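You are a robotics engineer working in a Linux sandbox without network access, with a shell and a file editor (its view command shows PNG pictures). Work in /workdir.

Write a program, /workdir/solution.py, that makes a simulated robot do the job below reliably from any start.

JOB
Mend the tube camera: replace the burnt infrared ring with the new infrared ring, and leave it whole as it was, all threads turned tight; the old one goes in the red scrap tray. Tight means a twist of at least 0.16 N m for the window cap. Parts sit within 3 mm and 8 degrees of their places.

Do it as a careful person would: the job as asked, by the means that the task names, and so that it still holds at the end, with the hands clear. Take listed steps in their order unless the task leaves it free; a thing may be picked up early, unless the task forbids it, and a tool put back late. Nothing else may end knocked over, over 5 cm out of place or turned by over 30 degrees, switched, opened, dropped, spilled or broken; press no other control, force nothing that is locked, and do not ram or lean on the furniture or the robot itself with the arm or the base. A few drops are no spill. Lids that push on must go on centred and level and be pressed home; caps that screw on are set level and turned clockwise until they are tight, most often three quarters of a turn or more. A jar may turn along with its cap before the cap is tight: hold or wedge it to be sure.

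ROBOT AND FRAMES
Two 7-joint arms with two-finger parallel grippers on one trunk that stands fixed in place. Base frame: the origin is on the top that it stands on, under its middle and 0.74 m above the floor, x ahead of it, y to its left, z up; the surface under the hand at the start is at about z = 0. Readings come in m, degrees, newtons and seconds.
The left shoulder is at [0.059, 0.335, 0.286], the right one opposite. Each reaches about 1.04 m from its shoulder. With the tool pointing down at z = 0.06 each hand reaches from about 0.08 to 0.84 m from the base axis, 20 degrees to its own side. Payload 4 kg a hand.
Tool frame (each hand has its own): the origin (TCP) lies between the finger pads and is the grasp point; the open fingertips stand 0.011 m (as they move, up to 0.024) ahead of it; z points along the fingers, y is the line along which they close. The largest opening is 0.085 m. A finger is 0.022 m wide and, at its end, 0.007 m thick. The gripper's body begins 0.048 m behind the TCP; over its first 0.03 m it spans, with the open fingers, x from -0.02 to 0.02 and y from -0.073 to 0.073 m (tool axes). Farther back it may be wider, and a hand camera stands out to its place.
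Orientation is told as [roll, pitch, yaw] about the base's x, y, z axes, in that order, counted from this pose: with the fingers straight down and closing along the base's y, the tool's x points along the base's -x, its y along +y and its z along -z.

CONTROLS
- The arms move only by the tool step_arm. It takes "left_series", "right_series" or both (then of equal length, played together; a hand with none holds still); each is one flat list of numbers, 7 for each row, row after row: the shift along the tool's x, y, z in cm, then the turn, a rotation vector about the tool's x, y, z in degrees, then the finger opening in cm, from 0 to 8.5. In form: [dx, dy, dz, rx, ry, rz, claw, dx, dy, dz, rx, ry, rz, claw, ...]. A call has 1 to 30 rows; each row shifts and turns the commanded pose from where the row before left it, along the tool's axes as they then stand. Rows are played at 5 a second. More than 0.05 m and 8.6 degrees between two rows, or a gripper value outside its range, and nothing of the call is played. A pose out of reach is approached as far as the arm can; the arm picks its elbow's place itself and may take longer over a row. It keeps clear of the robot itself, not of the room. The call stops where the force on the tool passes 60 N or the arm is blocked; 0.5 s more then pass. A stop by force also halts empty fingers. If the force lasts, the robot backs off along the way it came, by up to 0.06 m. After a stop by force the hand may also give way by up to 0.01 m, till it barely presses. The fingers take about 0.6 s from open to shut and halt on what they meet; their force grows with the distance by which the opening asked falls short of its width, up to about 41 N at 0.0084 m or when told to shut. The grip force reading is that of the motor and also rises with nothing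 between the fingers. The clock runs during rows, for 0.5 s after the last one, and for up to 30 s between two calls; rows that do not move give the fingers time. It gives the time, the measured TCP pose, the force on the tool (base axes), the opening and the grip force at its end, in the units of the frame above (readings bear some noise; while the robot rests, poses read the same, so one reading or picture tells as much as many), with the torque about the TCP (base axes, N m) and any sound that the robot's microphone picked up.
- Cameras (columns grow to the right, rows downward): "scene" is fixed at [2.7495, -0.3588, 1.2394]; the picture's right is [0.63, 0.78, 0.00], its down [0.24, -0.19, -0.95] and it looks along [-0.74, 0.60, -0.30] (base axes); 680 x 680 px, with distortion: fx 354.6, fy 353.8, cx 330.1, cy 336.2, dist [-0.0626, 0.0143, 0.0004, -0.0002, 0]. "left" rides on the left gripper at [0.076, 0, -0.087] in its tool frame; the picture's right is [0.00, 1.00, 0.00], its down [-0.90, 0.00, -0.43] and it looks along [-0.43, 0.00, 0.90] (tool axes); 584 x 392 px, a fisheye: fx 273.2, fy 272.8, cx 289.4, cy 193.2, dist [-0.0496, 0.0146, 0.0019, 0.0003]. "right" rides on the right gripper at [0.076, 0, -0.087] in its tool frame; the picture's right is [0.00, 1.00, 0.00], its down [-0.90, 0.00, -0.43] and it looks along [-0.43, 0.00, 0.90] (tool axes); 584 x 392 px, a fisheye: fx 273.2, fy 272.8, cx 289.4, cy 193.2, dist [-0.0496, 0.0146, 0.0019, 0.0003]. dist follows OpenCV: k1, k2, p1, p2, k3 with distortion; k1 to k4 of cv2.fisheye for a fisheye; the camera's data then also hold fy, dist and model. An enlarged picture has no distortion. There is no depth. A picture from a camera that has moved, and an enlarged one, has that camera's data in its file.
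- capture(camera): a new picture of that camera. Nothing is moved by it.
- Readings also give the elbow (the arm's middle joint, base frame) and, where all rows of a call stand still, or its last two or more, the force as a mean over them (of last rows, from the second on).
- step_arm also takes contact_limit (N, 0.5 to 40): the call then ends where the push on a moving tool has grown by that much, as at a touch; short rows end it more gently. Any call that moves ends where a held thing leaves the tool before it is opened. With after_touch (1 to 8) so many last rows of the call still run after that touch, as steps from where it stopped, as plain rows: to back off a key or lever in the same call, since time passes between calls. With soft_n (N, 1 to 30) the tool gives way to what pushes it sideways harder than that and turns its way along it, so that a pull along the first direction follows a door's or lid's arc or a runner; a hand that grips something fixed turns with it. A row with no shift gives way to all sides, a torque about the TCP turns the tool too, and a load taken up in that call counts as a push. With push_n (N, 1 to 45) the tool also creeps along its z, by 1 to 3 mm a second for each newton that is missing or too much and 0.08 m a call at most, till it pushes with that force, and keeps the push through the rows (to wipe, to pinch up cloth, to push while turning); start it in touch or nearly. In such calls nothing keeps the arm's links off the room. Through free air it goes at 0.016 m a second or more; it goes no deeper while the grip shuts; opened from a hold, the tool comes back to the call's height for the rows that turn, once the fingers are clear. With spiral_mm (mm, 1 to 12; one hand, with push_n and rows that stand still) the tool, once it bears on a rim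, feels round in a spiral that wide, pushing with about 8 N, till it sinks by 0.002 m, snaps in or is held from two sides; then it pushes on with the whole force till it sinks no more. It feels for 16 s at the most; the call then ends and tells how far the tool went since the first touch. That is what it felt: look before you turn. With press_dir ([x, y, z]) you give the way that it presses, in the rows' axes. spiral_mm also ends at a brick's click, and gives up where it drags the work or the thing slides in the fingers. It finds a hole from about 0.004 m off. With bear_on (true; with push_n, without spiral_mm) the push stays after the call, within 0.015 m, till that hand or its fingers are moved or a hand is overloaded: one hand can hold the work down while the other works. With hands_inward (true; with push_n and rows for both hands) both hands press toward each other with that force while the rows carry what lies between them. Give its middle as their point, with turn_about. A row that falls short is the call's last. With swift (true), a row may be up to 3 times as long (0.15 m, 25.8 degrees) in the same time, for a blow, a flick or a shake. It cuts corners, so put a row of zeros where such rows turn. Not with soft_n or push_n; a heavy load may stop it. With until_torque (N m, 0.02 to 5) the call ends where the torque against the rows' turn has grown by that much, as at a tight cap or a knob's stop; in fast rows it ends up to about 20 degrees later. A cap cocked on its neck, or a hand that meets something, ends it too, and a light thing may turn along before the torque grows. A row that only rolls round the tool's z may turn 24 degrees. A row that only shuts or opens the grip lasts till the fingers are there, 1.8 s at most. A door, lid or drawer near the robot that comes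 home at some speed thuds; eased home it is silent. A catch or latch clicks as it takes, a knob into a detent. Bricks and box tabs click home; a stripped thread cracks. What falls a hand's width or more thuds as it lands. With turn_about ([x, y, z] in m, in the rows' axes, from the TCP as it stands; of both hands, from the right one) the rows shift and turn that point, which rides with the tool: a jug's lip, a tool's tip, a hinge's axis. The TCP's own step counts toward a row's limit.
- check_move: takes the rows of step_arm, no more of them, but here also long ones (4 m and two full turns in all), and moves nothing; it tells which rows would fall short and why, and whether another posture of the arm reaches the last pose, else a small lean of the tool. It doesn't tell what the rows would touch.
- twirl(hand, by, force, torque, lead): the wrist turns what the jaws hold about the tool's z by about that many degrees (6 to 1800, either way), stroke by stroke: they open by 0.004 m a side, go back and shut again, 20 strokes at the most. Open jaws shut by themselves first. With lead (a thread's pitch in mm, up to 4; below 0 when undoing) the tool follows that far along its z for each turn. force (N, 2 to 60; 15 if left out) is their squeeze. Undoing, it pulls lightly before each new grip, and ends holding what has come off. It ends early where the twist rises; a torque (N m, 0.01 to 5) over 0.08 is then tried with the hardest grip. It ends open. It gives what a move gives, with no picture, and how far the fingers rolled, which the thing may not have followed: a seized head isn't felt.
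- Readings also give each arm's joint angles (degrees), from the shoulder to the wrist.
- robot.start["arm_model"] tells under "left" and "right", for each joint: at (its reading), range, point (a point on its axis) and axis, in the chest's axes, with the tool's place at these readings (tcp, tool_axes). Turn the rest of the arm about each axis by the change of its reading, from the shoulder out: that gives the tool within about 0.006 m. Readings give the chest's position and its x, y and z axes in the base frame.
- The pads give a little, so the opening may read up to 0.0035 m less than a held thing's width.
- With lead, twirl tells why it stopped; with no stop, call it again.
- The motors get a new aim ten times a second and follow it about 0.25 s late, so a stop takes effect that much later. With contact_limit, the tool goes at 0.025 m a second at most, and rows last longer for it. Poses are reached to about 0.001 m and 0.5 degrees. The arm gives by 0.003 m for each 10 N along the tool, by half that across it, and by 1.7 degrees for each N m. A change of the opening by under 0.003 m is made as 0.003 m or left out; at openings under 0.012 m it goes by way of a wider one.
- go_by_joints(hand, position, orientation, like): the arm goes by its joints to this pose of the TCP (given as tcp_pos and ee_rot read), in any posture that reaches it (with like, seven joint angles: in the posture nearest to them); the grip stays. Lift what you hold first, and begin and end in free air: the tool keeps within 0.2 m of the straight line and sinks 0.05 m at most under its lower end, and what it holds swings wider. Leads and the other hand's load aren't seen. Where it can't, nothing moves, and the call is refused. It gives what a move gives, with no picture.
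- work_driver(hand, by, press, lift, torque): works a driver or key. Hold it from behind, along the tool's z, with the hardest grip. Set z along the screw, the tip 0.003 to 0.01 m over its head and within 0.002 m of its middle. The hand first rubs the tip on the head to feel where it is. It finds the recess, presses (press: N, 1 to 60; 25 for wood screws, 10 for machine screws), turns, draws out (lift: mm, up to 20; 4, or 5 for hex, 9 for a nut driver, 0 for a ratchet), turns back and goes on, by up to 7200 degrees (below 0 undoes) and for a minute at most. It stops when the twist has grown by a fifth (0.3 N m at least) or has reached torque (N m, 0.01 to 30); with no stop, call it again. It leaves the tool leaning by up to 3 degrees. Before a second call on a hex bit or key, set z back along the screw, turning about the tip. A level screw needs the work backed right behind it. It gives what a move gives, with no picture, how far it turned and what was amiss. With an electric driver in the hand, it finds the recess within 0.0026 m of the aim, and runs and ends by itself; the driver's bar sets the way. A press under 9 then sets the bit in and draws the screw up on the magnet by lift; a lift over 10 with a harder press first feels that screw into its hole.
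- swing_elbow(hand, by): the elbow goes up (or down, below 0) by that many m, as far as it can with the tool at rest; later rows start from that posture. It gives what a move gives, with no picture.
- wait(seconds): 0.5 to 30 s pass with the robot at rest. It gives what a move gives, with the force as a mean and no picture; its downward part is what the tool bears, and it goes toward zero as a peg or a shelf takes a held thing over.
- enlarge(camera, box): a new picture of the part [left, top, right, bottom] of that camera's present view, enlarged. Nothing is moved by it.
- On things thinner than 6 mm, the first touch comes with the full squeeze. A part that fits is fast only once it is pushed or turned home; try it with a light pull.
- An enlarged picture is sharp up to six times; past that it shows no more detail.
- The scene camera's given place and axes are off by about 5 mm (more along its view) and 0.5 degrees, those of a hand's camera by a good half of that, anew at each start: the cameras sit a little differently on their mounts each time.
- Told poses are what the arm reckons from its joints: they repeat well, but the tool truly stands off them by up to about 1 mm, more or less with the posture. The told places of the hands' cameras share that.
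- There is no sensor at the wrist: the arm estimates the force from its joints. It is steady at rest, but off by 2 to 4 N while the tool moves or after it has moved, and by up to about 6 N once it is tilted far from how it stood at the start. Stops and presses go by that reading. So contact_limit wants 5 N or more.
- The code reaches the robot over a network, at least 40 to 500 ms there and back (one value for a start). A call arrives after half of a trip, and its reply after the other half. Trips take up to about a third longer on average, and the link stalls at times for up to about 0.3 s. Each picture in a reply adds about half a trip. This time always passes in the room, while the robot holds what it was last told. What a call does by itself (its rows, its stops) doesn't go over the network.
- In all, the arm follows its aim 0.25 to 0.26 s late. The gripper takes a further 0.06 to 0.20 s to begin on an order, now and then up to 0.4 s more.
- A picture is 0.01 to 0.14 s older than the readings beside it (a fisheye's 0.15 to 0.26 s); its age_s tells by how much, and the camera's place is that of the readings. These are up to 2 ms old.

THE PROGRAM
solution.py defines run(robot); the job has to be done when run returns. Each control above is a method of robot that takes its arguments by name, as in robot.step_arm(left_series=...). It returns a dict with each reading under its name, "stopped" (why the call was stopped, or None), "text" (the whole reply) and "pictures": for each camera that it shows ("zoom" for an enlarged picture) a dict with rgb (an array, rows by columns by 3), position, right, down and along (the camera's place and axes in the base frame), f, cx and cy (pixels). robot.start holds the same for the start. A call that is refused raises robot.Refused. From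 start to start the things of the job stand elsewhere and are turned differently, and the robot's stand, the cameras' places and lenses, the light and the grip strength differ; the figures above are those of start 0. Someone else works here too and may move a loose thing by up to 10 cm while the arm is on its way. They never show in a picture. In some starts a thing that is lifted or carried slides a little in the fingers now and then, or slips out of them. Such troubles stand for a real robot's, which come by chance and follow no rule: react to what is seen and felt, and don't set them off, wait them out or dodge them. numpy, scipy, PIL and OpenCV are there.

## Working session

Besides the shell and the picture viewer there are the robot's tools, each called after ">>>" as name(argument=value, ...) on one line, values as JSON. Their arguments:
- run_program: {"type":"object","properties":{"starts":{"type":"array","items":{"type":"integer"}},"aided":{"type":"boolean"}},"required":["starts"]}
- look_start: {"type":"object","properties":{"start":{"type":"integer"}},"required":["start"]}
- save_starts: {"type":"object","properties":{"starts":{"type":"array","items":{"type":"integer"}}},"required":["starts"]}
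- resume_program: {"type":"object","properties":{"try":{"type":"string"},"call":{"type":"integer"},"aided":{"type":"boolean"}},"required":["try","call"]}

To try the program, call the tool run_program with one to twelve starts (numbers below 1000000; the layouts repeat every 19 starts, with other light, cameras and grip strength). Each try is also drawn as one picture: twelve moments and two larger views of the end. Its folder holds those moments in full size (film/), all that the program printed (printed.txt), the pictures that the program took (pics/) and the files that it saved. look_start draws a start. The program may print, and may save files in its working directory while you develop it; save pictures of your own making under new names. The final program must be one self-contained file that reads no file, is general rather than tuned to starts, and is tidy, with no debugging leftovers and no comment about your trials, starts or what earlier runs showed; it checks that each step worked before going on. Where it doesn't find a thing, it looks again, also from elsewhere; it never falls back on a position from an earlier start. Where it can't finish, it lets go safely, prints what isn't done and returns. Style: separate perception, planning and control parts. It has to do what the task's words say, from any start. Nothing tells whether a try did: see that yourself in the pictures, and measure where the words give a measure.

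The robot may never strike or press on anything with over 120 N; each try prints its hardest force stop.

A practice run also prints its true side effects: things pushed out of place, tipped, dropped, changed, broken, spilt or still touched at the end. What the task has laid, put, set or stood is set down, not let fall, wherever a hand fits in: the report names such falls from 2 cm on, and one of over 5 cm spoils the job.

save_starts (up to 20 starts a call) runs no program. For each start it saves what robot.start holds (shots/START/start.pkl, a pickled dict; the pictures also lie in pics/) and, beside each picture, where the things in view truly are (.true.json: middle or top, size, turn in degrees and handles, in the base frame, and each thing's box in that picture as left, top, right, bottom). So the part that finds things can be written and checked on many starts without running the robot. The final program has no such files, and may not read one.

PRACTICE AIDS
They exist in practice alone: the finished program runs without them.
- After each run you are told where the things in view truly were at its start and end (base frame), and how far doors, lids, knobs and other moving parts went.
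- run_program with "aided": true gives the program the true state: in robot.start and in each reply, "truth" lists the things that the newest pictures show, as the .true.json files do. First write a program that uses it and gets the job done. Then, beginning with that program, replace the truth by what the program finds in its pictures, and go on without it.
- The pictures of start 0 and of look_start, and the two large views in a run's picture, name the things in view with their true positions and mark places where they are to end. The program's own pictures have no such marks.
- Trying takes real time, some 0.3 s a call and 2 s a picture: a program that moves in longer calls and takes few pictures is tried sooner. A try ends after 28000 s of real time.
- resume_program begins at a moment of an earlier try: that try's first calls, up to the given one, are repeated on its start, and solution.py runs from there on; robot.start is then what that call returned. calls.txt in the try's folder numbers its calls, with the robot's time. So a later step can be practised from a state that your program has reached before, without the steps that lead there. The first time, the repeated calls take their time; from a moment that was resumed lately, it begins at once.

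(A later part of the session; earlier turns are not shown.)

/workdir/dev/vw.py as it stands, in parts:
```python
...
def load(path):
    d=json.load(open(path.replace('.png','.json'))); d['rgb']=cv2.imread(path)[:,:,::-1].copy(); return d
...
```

View /tmp/a.png

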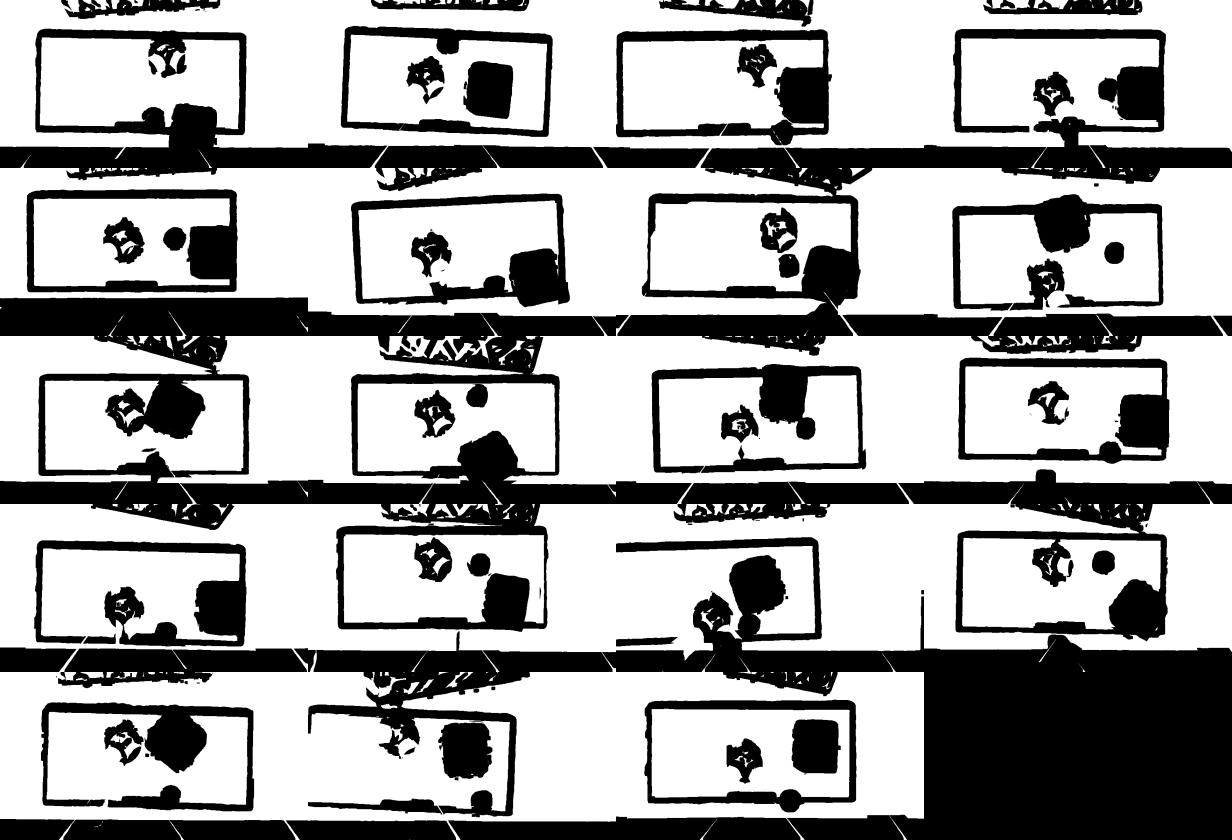

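```bash
cd /workdir; ls; ls src dev runs; cat src/a_head.py
```

```text
dev
pics
runs
shots
solution.py
src
start0
dev:
base.py
base2.py
meas.py
mont.py
t1.py
vw.py

runs:
002_start0
003_start0
004_start3
005_start3
006_start3
007_start3
008_start3
009_start3
010_start3
011_start3
012_start3

src:
a_head.py
b_perc.py
"""Mend the tube camera.

The right hand holds the camera's body from the side. The left hand takes off
the sun shade, the window cap, the lens collar and the lamp diffuser, lays the
burnt infrared ring in the scrap tray, and builds the camera up again round the
new ring. Lengths are in metres and angles in degrees, in the base frame.
"""
from dataclasses import dataclass

import cv2
import numpy as np
from scipy.optimize import least_squares
from scipy.spatial.transform import Rotation

MM = 0.001
UP = np.array([0.0, 0.0, 1.0])


# =============================================================================
# The things of the job
# =============================================================================

@dataclass(frozen=True)
class Part:
    """A round part that stands on its foot. Its place is the middle of that foot."""
    name: str
    radius: float
    height: float
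    seat: float            # its foot over the tube camera's foot, when built in
    circles: tuple         # edges that show: (radius, height, "all", "near" or "far" half)
    face: tuple            # (radius, height) of a circle on which it has its tint
    tint: str
    bite: float = 0.0      # the fingertips over its foot, when it is held
    squeeze: float = 0.0   # by how much the opening asked falls short of its width
    lamps: bool = False    # it bears the circle of lamps or of their windows


RING_CIRCLES = ((20.5 * MM, 8 * MM, "all"), (7.5 * MM, 8 * MM, "all"))
SHADE = Part("sun shade", 29.5 * MM, 64 * MM, 70 * MM,
             ((29.5 * MM, 64 * MM, "all"), (26.8 * MM, 64 * MM, "all")),
             (28.2 * MM, 64 * MM), "light", 39 * MM, 12 * MM)
CAP = Part("window cap", 26 * MM, 43 * MM, 80 * MM,
           ((22 * MM, 43 * MM, "all"), (8.15 * MM, 43 * MM, "all"), (26 * MM, 42 * MM, "far")),
           (23.5 * MM, 43 * MM), "dark", 18 * MM, 7 * MM)
COLLAR = Part("lens collar", 12.5 * MM, 11 * MM, 108 * MM,
              ((12.5 * MM, 11 * MM, "all"), (12.5 * MM, 0.0, "near"), (8.5 * MM, 11 * MM, "far")),
              (10.5 * MM, 11 * MM), "dark", 2 * MM, 2 * MM)
DIFFUSER = Part("lamp diffuser", 20.5 * MM, 9 * MM, 99 * MM,
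                ((20.5 * MM, 9 * MM, "all"), (7.5 * MM, 9 * MM, "all")),
                (9.8 * MM, 9 * MM), "light", 1.5 * MM, 6 * MM, True)
OLD_RING = Part("burnt infrared ring", 20.5 * MM, 11 * MM, 88 * MM, RING_CIRCLES,
                (9.5 * MM, 8 * MM), "brown", 2 * MM, 6 * MM, True)
NEW_RING = Part("new infrared ring", 20.5 * MM, 11 * MM, 88 * MM, RING_CIRCLES,
                (9.5 * MM, 8 * MM), "green", 2 * MM, 6 * MM, True)
LENS = Part("lens", 6.6 * MM, 0.0, 116 * MM, ((4.1 * MM, 0.0, "all"),), (2.5 * MM, 0.0), "any")

BOARD_TOP = 9 * MM          # things stand on the job board, or on the table at 0
FLANGE_RADIUS = 43 * MM
TRAY_SIZE = (0.10, 0.11)
TRAY_HEIGHT = 22 * MM
LAMP_RADIUS = 15 * MM
LAMP_COUNT = 12


class Trouble(Exception):
    """A step did not work out."""


def heading(degrees):
    """Level unit vectors at these angles from the base's x."""
    a = np.radians(degrees)
    return np.stack([np.cos(a), np.sin(a), np.zeros_like(a)], axis=-1)


def at_height(point, z):
    return np.array([point[0], point[1], z])


def gap(a, b):
    """Level distance between points."""
    return np.linalg.norm(np.asarray(a)[..., :2] - np.asarray(b)[..., :2], axis=-1)


def wrap(angle, period=360.0):
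    return (angle + period / 2) % period - period / 2
```

```bash
cd /workdir; cat src/b_perc.py
```

```text
# =============================================================================
# Perception
# =============================================================================

class View:
    """A picture of a hand's camera, plain (fisheye) or enlarged (pinhole)."""

    def __init__(self, picture, mount_error=0.0):
        self.image = cv2.GaussianBlur(np.asarray(picture["rgb"], np.float32), (0, 0), 0.7)
        self.eye = np.asarray(picture["position"], float) + mount_error
        self.axes = np.array([picture["right"], picture["down"], picture["along"]], float)
        self.focal = (picture["f"], picture.get("fy", picture["f"]))
        self.middle = (picture["cx"], picture["cy"])
        self.fisheye = picture["dist"] if picture.get("model") == "fisheye" else None

    def colours(self, points):
        """The colours in which an array (rows, columns, 3) of points shows; black outside."""
        u, v = project(points, self.eye, self.axes, self.focal, self.middle, self.fisheye)
        return cv2.remap(self.image, u.astype(np.float32), v.astype(np.float32), cv2.INTER_LINEAR)

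    def plan(self, xs, ys, z):
        """The picture as a map of the level plane at height z: rows along x, columns along y."""
        x, y = np.meshgrid(xs, ys, indexing="ij")
        return self.colours(np.dstack([x, y, np.full_like(x, z)]))

    def onto_level(self, point, z):
        """Where the line of sight through a point meets the height z."""
        return self.eye + (point - self.eye) * (z - self.eye[2]) / (point[2] - self.eye[2])


def project(points, eye, axes, focal, middle, fisheye):
    q = (points - eye) @ axes.T
    if fisheye is None:
        scale = 1 / np.maximum(q[..., 2], 1e-6)
    else:
        r = np.hypot(q[..., 0], q[..., 1]) + 1e-12
        t = np.arctan2(r, q[..., 2])
        scale = t * np.polyval([*fisheye[::-1], 1.0], t * t) / r
    return middle[0] + focal[0] * q[..., 0] * scale, middle[1] + focal[1] * q[..., 1] * scale


@dataclass
class Fix:
    """Where a part was seen."""
    foot: np.ndarray
    axis: np.ndarray
    support: float         # the share of its edges that showed
    lamp_angle: float = 0.0


def circle_angles(view, foot, side, count):
    """Directions, in degrees, of the part of a circle that shows from this view."""
    if side == "all":
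        return np.linspace(0, 360, count, endpoint=False)
    to_eye = view.eye - foot
    middle = np.degrees(np.arctan2(to_eye[1], to_eye[0])) + (0 if side == "near" else 180)
    return middle + np.linspace(-70, 70, max(count * 2 // 5, 4))


def slopes(plan, blur):
    """Relative change of each colour from cell to cell, along x and along y."""
    tone = cv2.GaussianBlur(np.log(plan + 25), (0, 0), blur)
    return np.gradient(tone, axis=0), np.gradient(tone, axis=1)


def outline_match(view, part, xs, ys, z, circles):
    """For each cell of a map: how well edges follow the part's circles if its foot is there."""
    cell = xs[1] - xs[0]
    reach = int(part.radius / cell) + 2
    wide_xs = xs[0] + cell * np.arange(-reach, len(xs) + reach)
    wide_ys = ys[0] + cell * np.arange(-reach, len(ys) + reach)
    middle = np.array([xs.mean(), ys.mean(), z])
    total, count = 0.0, 0
    for height in {circle[1] for circle in circles}:
        gx, gy = slopes(view.plan(wide_xs, wide_ys, z + height), 1.0)
        strength = (gx * gx + gy * gy).sum(axis=2) + 0.03 ** 2
        field = ((gx * gx - gy * gy).sum(axis=2) / strength, 2 * (gx * gy).sum(axis=2) / strength)
        kernels = np.zeros((2, 2 * reach + 1, 2 * reach + 1), np.float32)
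        for radius, _, side in (circle for circle in circles if circle[1] == height):
            angles = circle_angles(view, middle, side, int(12 * radius / cell))
            i, j = np.rint(reach + heading(angles)[:, :2] * radius / cell).astype(int).T
            for kernel, weights in zip(kernels, heading(2 * angles).T):
                np.add.at(kernel, (i, j), weights)
            count += len(angles)
        total = total + sum(cv2.filter2D(f, -1, k) for f, k in zip(field, kernels))
    return total[reach:-reach, reach:-reach] / count


def edge_points(view, foot, frame, circle, width):
    """The strongest edge across a circle, all along it: (points, whether each is a true edge)."""
    radius, height, side = circle
    angles = circle_angles(view, foot, side, int(np.clip(radius / (0.25 * MM), 32, 96)))
    out, along = heading(angles) @ frame.T, heading(angles + 90) @ frame.T
    step = 0.1 * MM
    across = np.arange(-width - 2 * step, width + 2.5 * step, step)
    lines = foot + height * frame[:, 2] + out[:, None] * (radius + across)[None, :, None]
    profile = np.mean([view.colours(lines + s * MM * along[:, None]) for s in (-0.5, -0.25, 0, 0.25, 0.5)], axis=0)
    profile = cv2.GaussianBlur(profile, (9, 1), 1.3, borderType=cv2.BORDER_REPLICATE)
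    change = np.linalg.norm(profile[:, 2:] - profile[:, :-2], axis=2)
    rows, peak = np.arange(len(angles)), 1 + change[:, 1:-1].argmax(axis=1)
    before, top, after = (change[rows, peak + k] for k in (-1, 0, 1))
    bend = np.minimum(before - 2 * top + after, -1e-6)
    shift = across[peak + 1] + step * np.clip(0.5 * (before - after) / bend, -0.5, 0.5)
    real = (top >= np.maximum(before, after)) & (top > 0.018 * (profile.mean(axis=(1, 2)) + 25))
    return foot + height * frame[:, 2] + out * (radius + shift)[:, None], real


def fit_part(view, part, foot, free_height=True, free_lean=False):
    """Refine a part's place, and if asked its lean, until its circles lie on the picture's edges."""
    free = np.array([True, True, free_height, free_lean, free_lean])
    state = np.array([*(foot / MM), 0.0, 0.0])

    def unpack(values):
        full = state.copy()
        full[free] = values
        return full[:3] * MM, Rotation.from_rotvec([full[3], full[4], 0], degrees=True).as_matrix()

    def misses(values, rays, radii, heights):
        place, frame = unpack(values)
        middles = place + heights[:, None] * frame[:, 2] - view.eye
        hits = rays * ((middles @ frame[:, 2]) / (rays @ frame[:, 2]))[:, None]
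        return (np.linalg.norm(hits - middles, axis=1) - radii) / MM

    support = 0.0
    for width in (1.3 * MM, 1.0 * MM, 0.7 * MM):
        found = [edge_points(view, *unpack(state[free]), circle, width) for circle in part.circles]
        real = np.concatenate([flags for _, flags in found])
        if real.sum() < 12:
            return Fix(foot, UP, 0.0)
        rays = np.concatenate([points for points, _ in found])[real] - view.eye
        sizes = np.concatenate([[circle[:2]] * len(flags) for circle, (_, flags) in zip(part.circles, found)])[real]
        result = least_squares(misses, state[free], args=(rays, *sizes.T), loss="cauchy", f_scale=0.15)
        state[free] = result.x
        support = np.sum(np.abs(result.fun) < 0.28) / len(real)
    place, frame = unpack(state[free])
    return Fix(place, frame[:, 2], support)


def tint_at(view, part, foot):
    """The name of the colour of a part's face, if it stands there."""
    around = heading(np.linspace(0, 360, 60, endpoint=False))[None]
    top = foot + part.face[1] * UP
    face = np.median(view.colours(top + around * part.face[0])[0], axis=0) + 10
    ground = np.percentile(view.colours(top + around * (part.radius + 12 * MM))[0].mean(axis=1), 70) + 10
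    red, green, blue = np.log(face)
    if green - max(red, blue) > 0.10:
        return "green"
    if red - green > 0.7:
        return "red"
    if red - blue > 0.28 and red - green > 0.15:
        return "brown"
    return "dark" if face.mean() < 0.7 * ground else "light"


def lamp_angle(view, part, foot):
    """Direction of one of the evenly spaced lamps (or their windows) on a ring."""
    angles = np.arange(0, 360, 2.0)
    top = foot + part.height * UP
    face = np.median(view.colours(foot + part.face[1] * UP + heading(angles)[None] * part.face[0])[0], axis=0)
    unlike = np.linalg.norm(view.colours(top + heading(angles)[None] * LAMP_RADIUS)[0] - face, axis=1)
    wave = np.sum(np.minimum(unlike, np.percentile(unlike, 75)) * np.exp(1j * LAMP_COUNT * np.radians(angles)))
    return np.degrees(np.angle(wave)) / LAMP_COUNT


def measure_part(view, part, guess, spread, rise, free_lean=False):
    """A part's place in an enlarged picture, up to spread aside and rise over or under the guess."""
    cell = 0.5 * MM
    steps = np.arange(-spread, spread + cell / 2, cell)
    top = guess + part.height * UP
    layers = int(np.ceil(rise / (0.03 * (view.eye[2] - top[2]))))
    starts = []
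    for z in guess[2] + np.linspace(-rise, rise, 2 * layers + 1):
        middle = view.onto_level(top, z + part.height)
        match = outline_match(view, part, middle[0] + steps, middle[1] + steps, z, part.circles)
        i, j = np.unravel_index(match.argmax(), match.shape)
        starts.append((match[i, j], np.array([middle[0] + steps[i], middle[1] + steps[j], z])))
    start = max(starts, key=lambda entry: entry[0])[1]
    fix = fit_part(view, part, start, rise > 0, free_lean)
    if fix.support < 0.5 or part.tint not in ("any", tint_at(view, part, fix.foot)):
        return None
    if part.lamps:
        fix.lamp_angle = lamp_angle(view, part, fix.foot)
    return fix


TABLE_XS = np.arange(0.28, 0.76, MM)
TABLE_YS = np.arange(-0.42, 0.46, MM)


def likely_places(view, part, z, count=3):
    """The places in a wide picture that look most like the part with its foot at height z."""
    circles = [circle for circle in part.circles if circle[2] == "all"]
    if part is CAP:
        circles.append((CAP.radius, CAP.height, "all"))
    match = outline_match(view, part, TABLE_XS, TABLE_YS, z, circles)
    peaks = np.argwhere((match == cv2.dilate(match, np.ones((25, 25)))) & (match > 0.25))
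    places = []
    for i, j in sorted(peaks, key=lambda peak: -match[tuple(peak)])[:40]:
        foot = np.array([TABLE_XS[i], TABLE_YS[j], z])
        if tint_at(view, part, foot) == part.tint:
            places.append((match[i, j], foot))
    return places[:count]


@dataclass
class Tray:
    middle: np.ndarray     # of its rim
    turn: float            # direction of its long sides


def find_tray(view, tolerance):
    """The red patch that has the tray's size, to within a share of tolerance."""
    z = BOARD_TOP + TRAY_HEIGHT
    tone = np.log(view.plan(TABLE_XS, TABLE_YS, z) + 10)
    red = (tone[..., 0] - tone[..., 1] > 0.4) & (tone[..., 1] - tone[..., 2] < 0.2)
    red = cv2.morphologyEx(red.astype(np.uint8), cv2.MORPH_OPEN, np.ones((3, 3)))
    red = cv2.morphologyEx(red, cv2.MORPH_CLOSE, np.ones((9, 9)))
    best = None
    for contour in cv2.findContours(red, cv2.RETR_EXTERNAL, cv2.CHAIN_APPROX_NONE)[0]:
        (j, i), (width, length), angle = cv2.minAreaRect(contour)
        error = np.abs(np.sort([width, length]) * MM / TRAY_SIZE - 1).max()
        if error < tolerance and cv2.contourArea(contour) > 0.5 * width * length:
            tolerance = error
            best = Tray(np.array([TABLE_XS[0] + i * MM, TABLE_YS[0] + j * MM, z]),
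                        90 - angle if width > length else -angle)
    return best


def bare_ground(view):
    """A map of where the view shows plain grey board or table, with no edge and nothing on it."""
    plan = view.plan(TABLE_XS, TABLE_YS, BOARD_TOP / 2)
    gx, gy = slopes(plan, 2.5)
    tone = cv2.GaussianBlur(np.log(plan + 10), (0, 0), 1.5)
    taken = np.sqrt((gx * gx + gy * gy).sum(axis=2)) > 0.016
    taken |= (tone[..., 0] - tone[..., 2] > 0.18) | (tone.mean(axis=2) < np.log(72))
    return cv2.dilate(taken.astype(np.uint8), np.ones((7, 7))) == 0
```

```bash
cd /workdir; cat dev/base.py; echo ------; cat dev/base2.py; echo ------; cat dev/vw.py; echo -----; cat dev/t1.py; echo -----; cat dev/mont.py
```

```text
import numpy as np, cv2, pickle
from scipy.spatial.transform import Rotation as Rot
R0=np.diag([-1.,1.,-1.])
def rpy(r,p,y): return Rot.from_euler('xyz',[r,p,y],degrees=True).as_matrix()@R0
class Arm:
    def __init__(s,robot,side):
        s.robot=robot; s.side=side; s.last=robot.start; s.claw=8.5
        s.sync()
        if s.last[side+'_grip_width']<0.08: s.claw=s.last[side+'_grip_width']*100
    def sync(s):
        s.p=np.array(s.last[s.side+'_tcp_pos']); s.R=rpy(*s.last[s.side+'_ee_rot'])
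    def rows(s,p,R,step=0.04,turn=8,claw=None):
        d=np.array(p)-s.p; rv=Rot.from_matrix(s.R.T@R).as_rotvec(degrees=True)
        n=max(1,int(np.ceil(max(np.linalg.norm(d)/step,np.linalg.norm(rv)/turn))))
        out=[]; Rc=s.R
        for i in range(n):
            out.append(list(Rc.T@d/n*100)+list(rv/n)+[s.claw if claw is None else claw])
            Rc=Rc@Rot.from_rotvec(rv/n,degrees=True).as_matrix()
        return out
    def play(s,rows,**k):
        for i in range(0,len(rows),30):
            s.last=s.robot.step_arm(**{s.side+'_series':[float(v) for r in rows[i:i+30] for v in r]},**k)
            s.claw=rows[min(i+29,len(rows)-1)][6]
            if s.last['stopped']: break
        s.sync(); return s.last
    def go(s,p,R=None,step=0.04,turn=8,claw=None,**k):
        if R is None: R=s.R
        r=s.play(s.rows(p,R,step,turn,claw),**k); s.show('go '+str(np.round(p,4))); return r
    def grip(s,w,n=4):
        r=s.play([[0,0,0,0,0,0,w]]*n); s.show('grip %.2f'%w); return r
    def show(s,tag):
        L=s.last; g=lambda k:L.get(s.side+'_'+k)
        print(tag,'t',L['time'],'p',g('tcp_pos'),'r',g('ee_rot'),'F',g('ft_force'),'T',g('ft_torque'),'w',g('grip_width'),'gf',g('grasp_force'),'j',g('joint angles'),'stop',L['stopped'])
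def truth(robot,name):
    for t in robot.start['truth']:
        if t['name']==name and 'centre' in t: return t
def side(az,tilt):
    a,t=np.radians([az,tilt]); z=np.array([np.cos(a)*np.cos(t),np.sin(a)*np.cos(t),-np.sin(t)]); x=np.array([np.cos(a)*np.sin(t),np.sin(a)*np.sin(t),np.cos(t)])
    return np.c_[x,np.cross(z,x),z]
def tr(r):
    for t in r.get('truth',[]):
        if 'centre' in t and t['name'] not in('grey job board','tube camera leaflet','red scrap tray'): print('     ',t['name'],t['centre'],t['size'],t['yaw'],t['tilt'],t['foot_top_z'])
def zoom_at(robot,cam,pic,P,half):
    d=np.array(P)-pic['position']; x,y,z=d@pic['right'],d@pic['down'],d@pic['along']
    if cam=='scene': u,v=pic['cx']+pic['f']*x/z,pic['cy']+pic['f']*y/z; 
    else:
        r=np.hypot(x,y); th=np.arctan2(r,z); u,v=pic['cx']+pic['f']*th*x/r,pic['cy']+pic['f']*th*y/r
    H,W=pic['rgb'].shape[:2]
    return robot.enlarge(camera=cam,box=[int(max(0,u-half)),int(max(0,v-half)),int(min(W,u+half)),int(min(H,v+half))])
def short(r): return ' | '.join(l for l in r['text'].split('\n') if not l.startswith(('right_','chest','left_elbow')))
def turn_to(b,p,yaw,cur,claw=None):
    n=int(np.ceil(abs(yaw-cur)/120)) or 1
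    p0=b.p.copy()
    for i in range(1,n+1): b.go(p0+(np.array(p)-p0)*i/n,rpy(0,0,cur+(yaw-cur)*i/n),claw=claw)
------
def tip(w): return 0.011+(np.sqrt(0.0571**2-(0.0376-(0.085-w)/2)**2)-0.043)*0.013/0.0141
def settle(b,p,R,n=4):
    for i in range(n):
        e=np.array(p)-b.p
        if np.linalg.norm(e[:2])<0.0003: break
        b.play(b.rows(p,R)); print('     settle err',np.round(e*1000,1),'->',np.round((np.array(p)-b.p)*1000,1),b.last['left_ee_rot'])
def one(r,name):
    for t in r['truth']:
        if t['name']==name: print('     ',t['name'],t['centre'],t['yaw'],t['tilt'],t['foot_top_z']); return np.array(t['centre'])
------
import numpy as np, cv2, json
def load(path):
    d=json.load(open(path.replace('.png','.json'))); d['rgb']=cv2.imread(path)[:,:,::-1].copy(); return d
def project(p,P):
    A=np.array([p['right'],p['down'],p['along']]); q=(P-np.array(p['position']))@A.T
    x,y,z=q[...,0],q[...,1],q[...,2]
    if p.get('model')=='fisheye':
        r=np.hypot(x,y)+1e-12; t=np.arctan2(r,z); k=p['dist']; s=t*(1+k[0]*t**2+k[1]*t**4+k[2]*t**6+k[3]*t**8)/r
    else: s=1/z
    return p['cx']+p['f']*x*s, p['cy']+p.get('fy',p['f'])*y*s
def plan(p,x0,x1,y0,y1,z,res):
    X,Y=np.meshgrid(np.arange(x0,x1,res),np.arange(y0,y1,res),indexing='ij')
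    u,v=project(p,np.dstack([X,Y,np.full_like(X,z)]))
    return cv2.remap(p['rgb'],u.astype('f4'),v.astype('f4'),cv2.INTER_LINEAR)
-----
import sys,pickle,json,time
exec(open('src/a_head.py').read()+open('src/b_perc.py').read())
ims=[]
for s in range(19):
    d=pickle.load(open(f'shots/{s}/start.pkl','rb'))
    T={}
    for c in ['scene','right','left']:
        for t in json.load(open(f'shots/{s}/pics/000_{c}.true.json'))['things']:
            if 'centre' in t: T[t['name']]=t
    g=0
    for c in ('left','right'):
        v=View(d['pictures'][c]); out=f'{s} {c[0]}'
        for part,z in ((SHADE,0.079),(NEW_RING,0.009),(COLLAR,0.009),(DIFFUSER,0.009),(CAP,0.009)):
            t0=time.time(); L=likely_places(v,part,z)
            out+=' | '+part.name[:6]+' '+' '.join('%.2f(%d)'%(m,gap(f,T[part.name]['centre'])*1000) if part.name in T and part is not CAP else '%.2f'%m for m,f in L)
        tr=find_tray(v,0.35); t=T['red scrap tray']
        out+=' | tray '+('%d %d'%(gap(tr.middle,t['centre'])*1000,wrap(tr.turn-t['yaw']-90,180)) if tr else '-')
        print(out); g=g|bare_ground(v)
    ims.append(cv2.resize(g.astype('u1')*255,None,fx=0.35,fy=0.35,interpolation=cv2.INTER_AREA))
print(time.time()-t0)
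ims.append(ims[0]*0)
cv2.imwrite('/tmp/a.png',np.vstack([np.hstack(ims[i:i+4]) for i in range(0,20,4)]))
-----
import cv2,glob,sys,numpy as np
# usage: mont.py out cols size files...
out=sys.argv[1]; cols=int(sys.argv[2]); sz=int(sys.argv[3]); fs=sys.argv[4:]
ims=[]
for f in fs:
    im=cv2.imread(f); s=sz/max(im.shape[:2]); im=cv2.resize(im,None,fx=s,fy=s,interpolation=cv2.INTER_AREA if s<1 else cv2.INTER_CUBIC)
    c=np.zeros((sz,sz,3),np.uint8); c[:im.shape[0],:im.shape[1]]=im[:sz,:sz]
    cv2.putText(c,'/'.join(f.split('/')[-3::2])[:40],(3,12),0,0.4,(0,255,255),1); ims.append(c)
while len(ims)%cols: ims.append(np.zeros_like(ims[0]))
cv2.imwrite(out,np.vstack([np.hstack(ims[i:i+cols]) for i in range(0,len(ims),cols)]))
```

View /workdir/start0/pics/000_right.png

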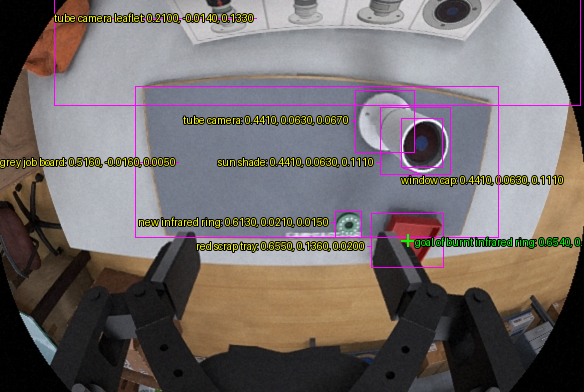

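```bash
cd /workdir; python3 - <<'E'
import json
for s in range(19):
    T={}
    for c in ['scene','right','left']:
        for t in json.load(open(f'shots/{s}/pics/000_{c}.true.json'))['things']:
            if 'centre' in t: T[t['name']]=t
    f=lambda n:(' '.join('%.3f'%v for v in T[n]['centre'][:2])+' y%4d'%T[n]['yaw']) if n in T else '-'
    print(s,'tube',f('tube camera'),'| ring',f('new infrared ring'),'| tray',f('red scrap tray'),'| board',f('grey job board'),'| leaf',f('tube camera leaflet'))
E
python3 dev/mont.py /tmp/m.png 4 400 runs/008_start3/pics/{081,091,100,104,113,122,127,136,145}_zoom.png runs/010_start3/pics/218_zoom.png runs/011_start3/pics/245_zoom.png; cat solution.py | head -50; ls runs/008_start3 runs/008_start3/pics
```

```text
0 tube 0.441 0.063 y 104 | ring 0.613 0.021 y 139 | tray 0.655 0.136 y  82 | board 0.516 -0.016 y  89 | leaf 0.210 -0.014 y  95
1 tube 0.506 -0.079 y  62 | ring 0.404 -0.021 y  22 | tray 0.536 0.100 y -96 | board 0.516 -0.025 y  88 | leaf 0.205 -0.012 y  89
2 tube 0.468 -0.016 y  51 | ring 0.651 0.058 y  -6 | tray 0.546 0.117 y  91 | board 0.519 -0.112 y  91 | leaf 0.219 -0.066 y  85
3 tube 0.552 -0.047 y  38 | ring 0.536 0.107 y  73 | tray 0.545 0.198 y  90 | board 0.515 -0.030 y  90 | leaf 0.218 -0.019 y  90
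4 tube 0.491 -0.067 y  98 | ring 0.483 0.079 y-149 | tray 0.520 0.184 y  90 | board 0.491 -0.045 y  90 | leaf 0.196 -0.015 y  93
5 tube 0.528 -0.066 y 120 | ring 0.614 0.115 y  47 | tray 0.589 0.226 y -78 | board 0.515 0.011 y  93 | leaf 0.202 -0.016 y 103
6 tube 0.463 0.050 y 107 | ring 0.563 0.079 y 145 | tray 0.583 0.195 y-106 | board 0.507 -0.026 y  89 | leaf 0.211 0.021 y  79
7 tube 0.602 -0.065 y  89 | ring 0.521 0.126 y  28 | tray 0.440 -0.018 y-165 | board 0.534 -0.034 y  91 | leaf 0.203 0.029 y  86
8 tube 0.498 -0.057 y 104 | ring 0.649 0.025 y 134 | tray 0.489 0.080 y -28 | board 0.537 -0.008 y  90 | leaf 0.229 0.016 y  74
9 tube 0.510 -0.062 y 121 | ring 0.453 0.062 y-151 | tray 0.636 0.095 y-149 | board 0.540 -0.001 y  90 | leaf 0.266 0.017 y  85
10 tube 0.546 -0.062 y  92 | ring 0.543 0.121 y -79 | tray 0.446 0.060 y  81 | board 0.522 -0.015 y  91 | leaf 0.199 -0.039 y  83
11 tube 0.478 -0.058 y  98 | ring 0.612 0.116 y-120 | tray 0.525 0.208 y  90 | board 0.494 -0.020 y  90 | leaf 0.219 -0.023 y  91
12 tube 0.584 -0.064 y  84 | ring 0.648 0.058 y -61 | tray 0.576 0.209 y  89 | board 0.542 -0.018 y  89 | leaf 0.218 0.005 y  80
13 tube 0.443 -0.063 y 142 | ring 0.454 0.074 y-153 | tray 0.558 0.147 y-100 | board 0.493 -0.034 y  90 | leaf 0.232 0.019 y  88
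14 tube 0.605 -0.136 y 107 | ring 0.623 -0.034 y-166 | tray 0.509 -0.011 y 109 | board 0.532 -0.130 y  92 | leaf 0.215 -0.028 y  94
15 tube 0.456 -0.052 y  94 | ring 0.448 0.094 y 167 | tray 0.585 0.190 y-126 | board 0.512 -0.028 y  89 | leaf 0.219 0.020 y  78
16 tube 0.479 -0.064 y 134 | ring 0.629 0.068 y-125 | tray 0.470 0.084 y 140 | board 0.522 0.001 y  89 | leaf 0.203 -0.036 y  93
17 tube 0.455 -0.157 y  49 | ring 0.639 0.078 y 158 | tray 0.497 0.031 y  93 | board 0.530 -0.129 y  88 | leaf 0.233 -0.033 y 100
18 tube 0.541 -0.046 y  71 | ring 0.646 0.083 y 142 | tray 0.497 0.153 y -92 | board 0.515 -0.030 y  90 | leaf 0.208 -0.001 y  79
import numpy as np, cv2, pickle
from scipy.spatial.transform import Rotation as Rot
R0=np.diag([-1.,1.,-1.])
def rpy(r,p,y): return Rot.from_euler('xyz',[r,p,y],degrees=True).as_matrix()@R0
class Arm:
    def __init__(s,robot,side):
        s.robot=robot; s.side=side; s.last=robot.start; s.claw=8.5
        s.sync()
        if s.last[side+'_grip_width']<0.08: s.claw=s.last[side+'_grip_width']*100
    def sync(s):
        s.p=np.array(s.last[s.side+'_tcp_pos']); s.R=rpy(*s.last[s.side+'_ee_rot'])
    def rows(s,p,R,step=0.04,turn=8,claw=None):
        d=np.array(p)-s.p; rv=Rot.from_matrix(s.R.T@R).as_rotvec(degrees=True)
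        n=max(1,int(np.ceil(max(np.linalg.norm(d)/step,np.linalg.norm(rv)/turn))))
        out=[]; Rc=s.R
        for i in range(n):
            out.append(list(Rc.T@d/n*100)+list(rv/n)+[s.claw if claw is None else claw])
            Rc=Rc@Rot.from_rotvec(rv/n,degrees=True).as_matrix()
        return out
    def play(s,rows,**k):
        for i in range(0,len(rows),30):
            s.last=s.robot.step_arm(**{s.side+'_series':[float(v) for r in rows[i:i+30] for v in r]},**k)
            s.claw=rows[min(i+29,len(rows)-1)][6]
            if s.last['stopped']: break
        s.sync(); return s.last
    def go(s,p,R=None,step=0.04,turn=8,claw=None,**k):
        if R is None: R=s.R
        r=s.play(s.rows(p,R,step,turn,claw),**k); s.show('go '+str(np.round(p,4))); return r
    def grip(s,w,n=4):
        r=s.play([[0,0,0,0,0,0,w]]*n); s.show('grip %.2f'%w); return r
    def show(s,tag):
        L=s.last; g=lambda k:L.get(s.side+'_'+k)
        print(tag,'t',L['time'],'p',g('tcp_pos'),'r',g('ee_rot'),'F',g('ft_force'),'T',g('ft_torque'),'w',g('grip_width'),'gf',g('grasp_force'),'j',g('joint angles'),'stop',L['stopped'])
def truth(robot,name):
    for t in robot.start['truth']:
        if t['name']==name and 'centre' in t: return t
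def side(az,tilt):
    a,t=np.radians([az,tilt]); z=np.array([np.cos(a)*np.cos(t),np.sin(a)*np.cos(t),-np.sin(t)]); x=np.array([np.cos(a)*np.sin(t),np.sin(a)*np.sin(t),np.cos(t)])
    return np.c_[x,np.cross(z,x),z]
def tr(r):
    for t in r.get('truth',[]):
        if 'centre' in t and t['name'] not in('grey job board','tube camera leaflet','red scrap tray'): print('     ',t['name'],t['centre'],t['size'],t['yaw'],t['tilt'],t['foot_top_z'])
def zoom_at(robot,cam,pic,P,half):
    d=np.array(P)-pic['position']; x,y,z=d@pic['right'],d@pic['down'],d@pic['along']
    if cam=='scene': u,v=pic['cx']+pic['f']*x/z,pic['cy']+pic['f']*y/z; 
    else:
        r=np.hypot(x,y); th=np.arctan2(r,z); u,v=pic['cx']+pic['f']*th*x/r,pic['cy']+pic['f']*th*y/r
    H,W=pic['rgb'].shape[:2]
    return robot.enlarge(camera=cam,box=[int(max(0,u-half)),int(max(0,v-half)),int(min(W,u+half)),int(min(H,v+half))])
def short(r): return ' | '.join(l for l in r['text'].split('\n') if not l.startswith(('right_','chest','left_elbow')))
runs/008_start3:
calls.txt
film
film.png
pics
printed.txt
solution.py

runs/008_start3/pics:
052_zoom.json
052_zoom.png
080_left.json
080_left.png
081_zoom.json
081_zoom.png
083_right.json
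083_right.png
090_right.json
090_right.png
091_zoom.json
091_zoom.png
098_left.json
098_left.png
100_zoom.json
100_zoom.png
103_left.json
103_left.png
104_zoom.json
104_zoom.png
106_right.json
106_right.png
112_right.json
112_right.png
113_zoom.json
113_zoom.png
121_left.json
121_left.png
122_zoom.json
122_zoom.png
126_left.json
126_left.png
127_zoom.json
127_zoom.png
129_right.json
129_right.png
135_right.json
135_right.png
136_zoom.json
136_zoom.png
144_left.json
144_left.png
145_zoom.json
145_zoom.png
147_zoom.json
147_zoom.png
```

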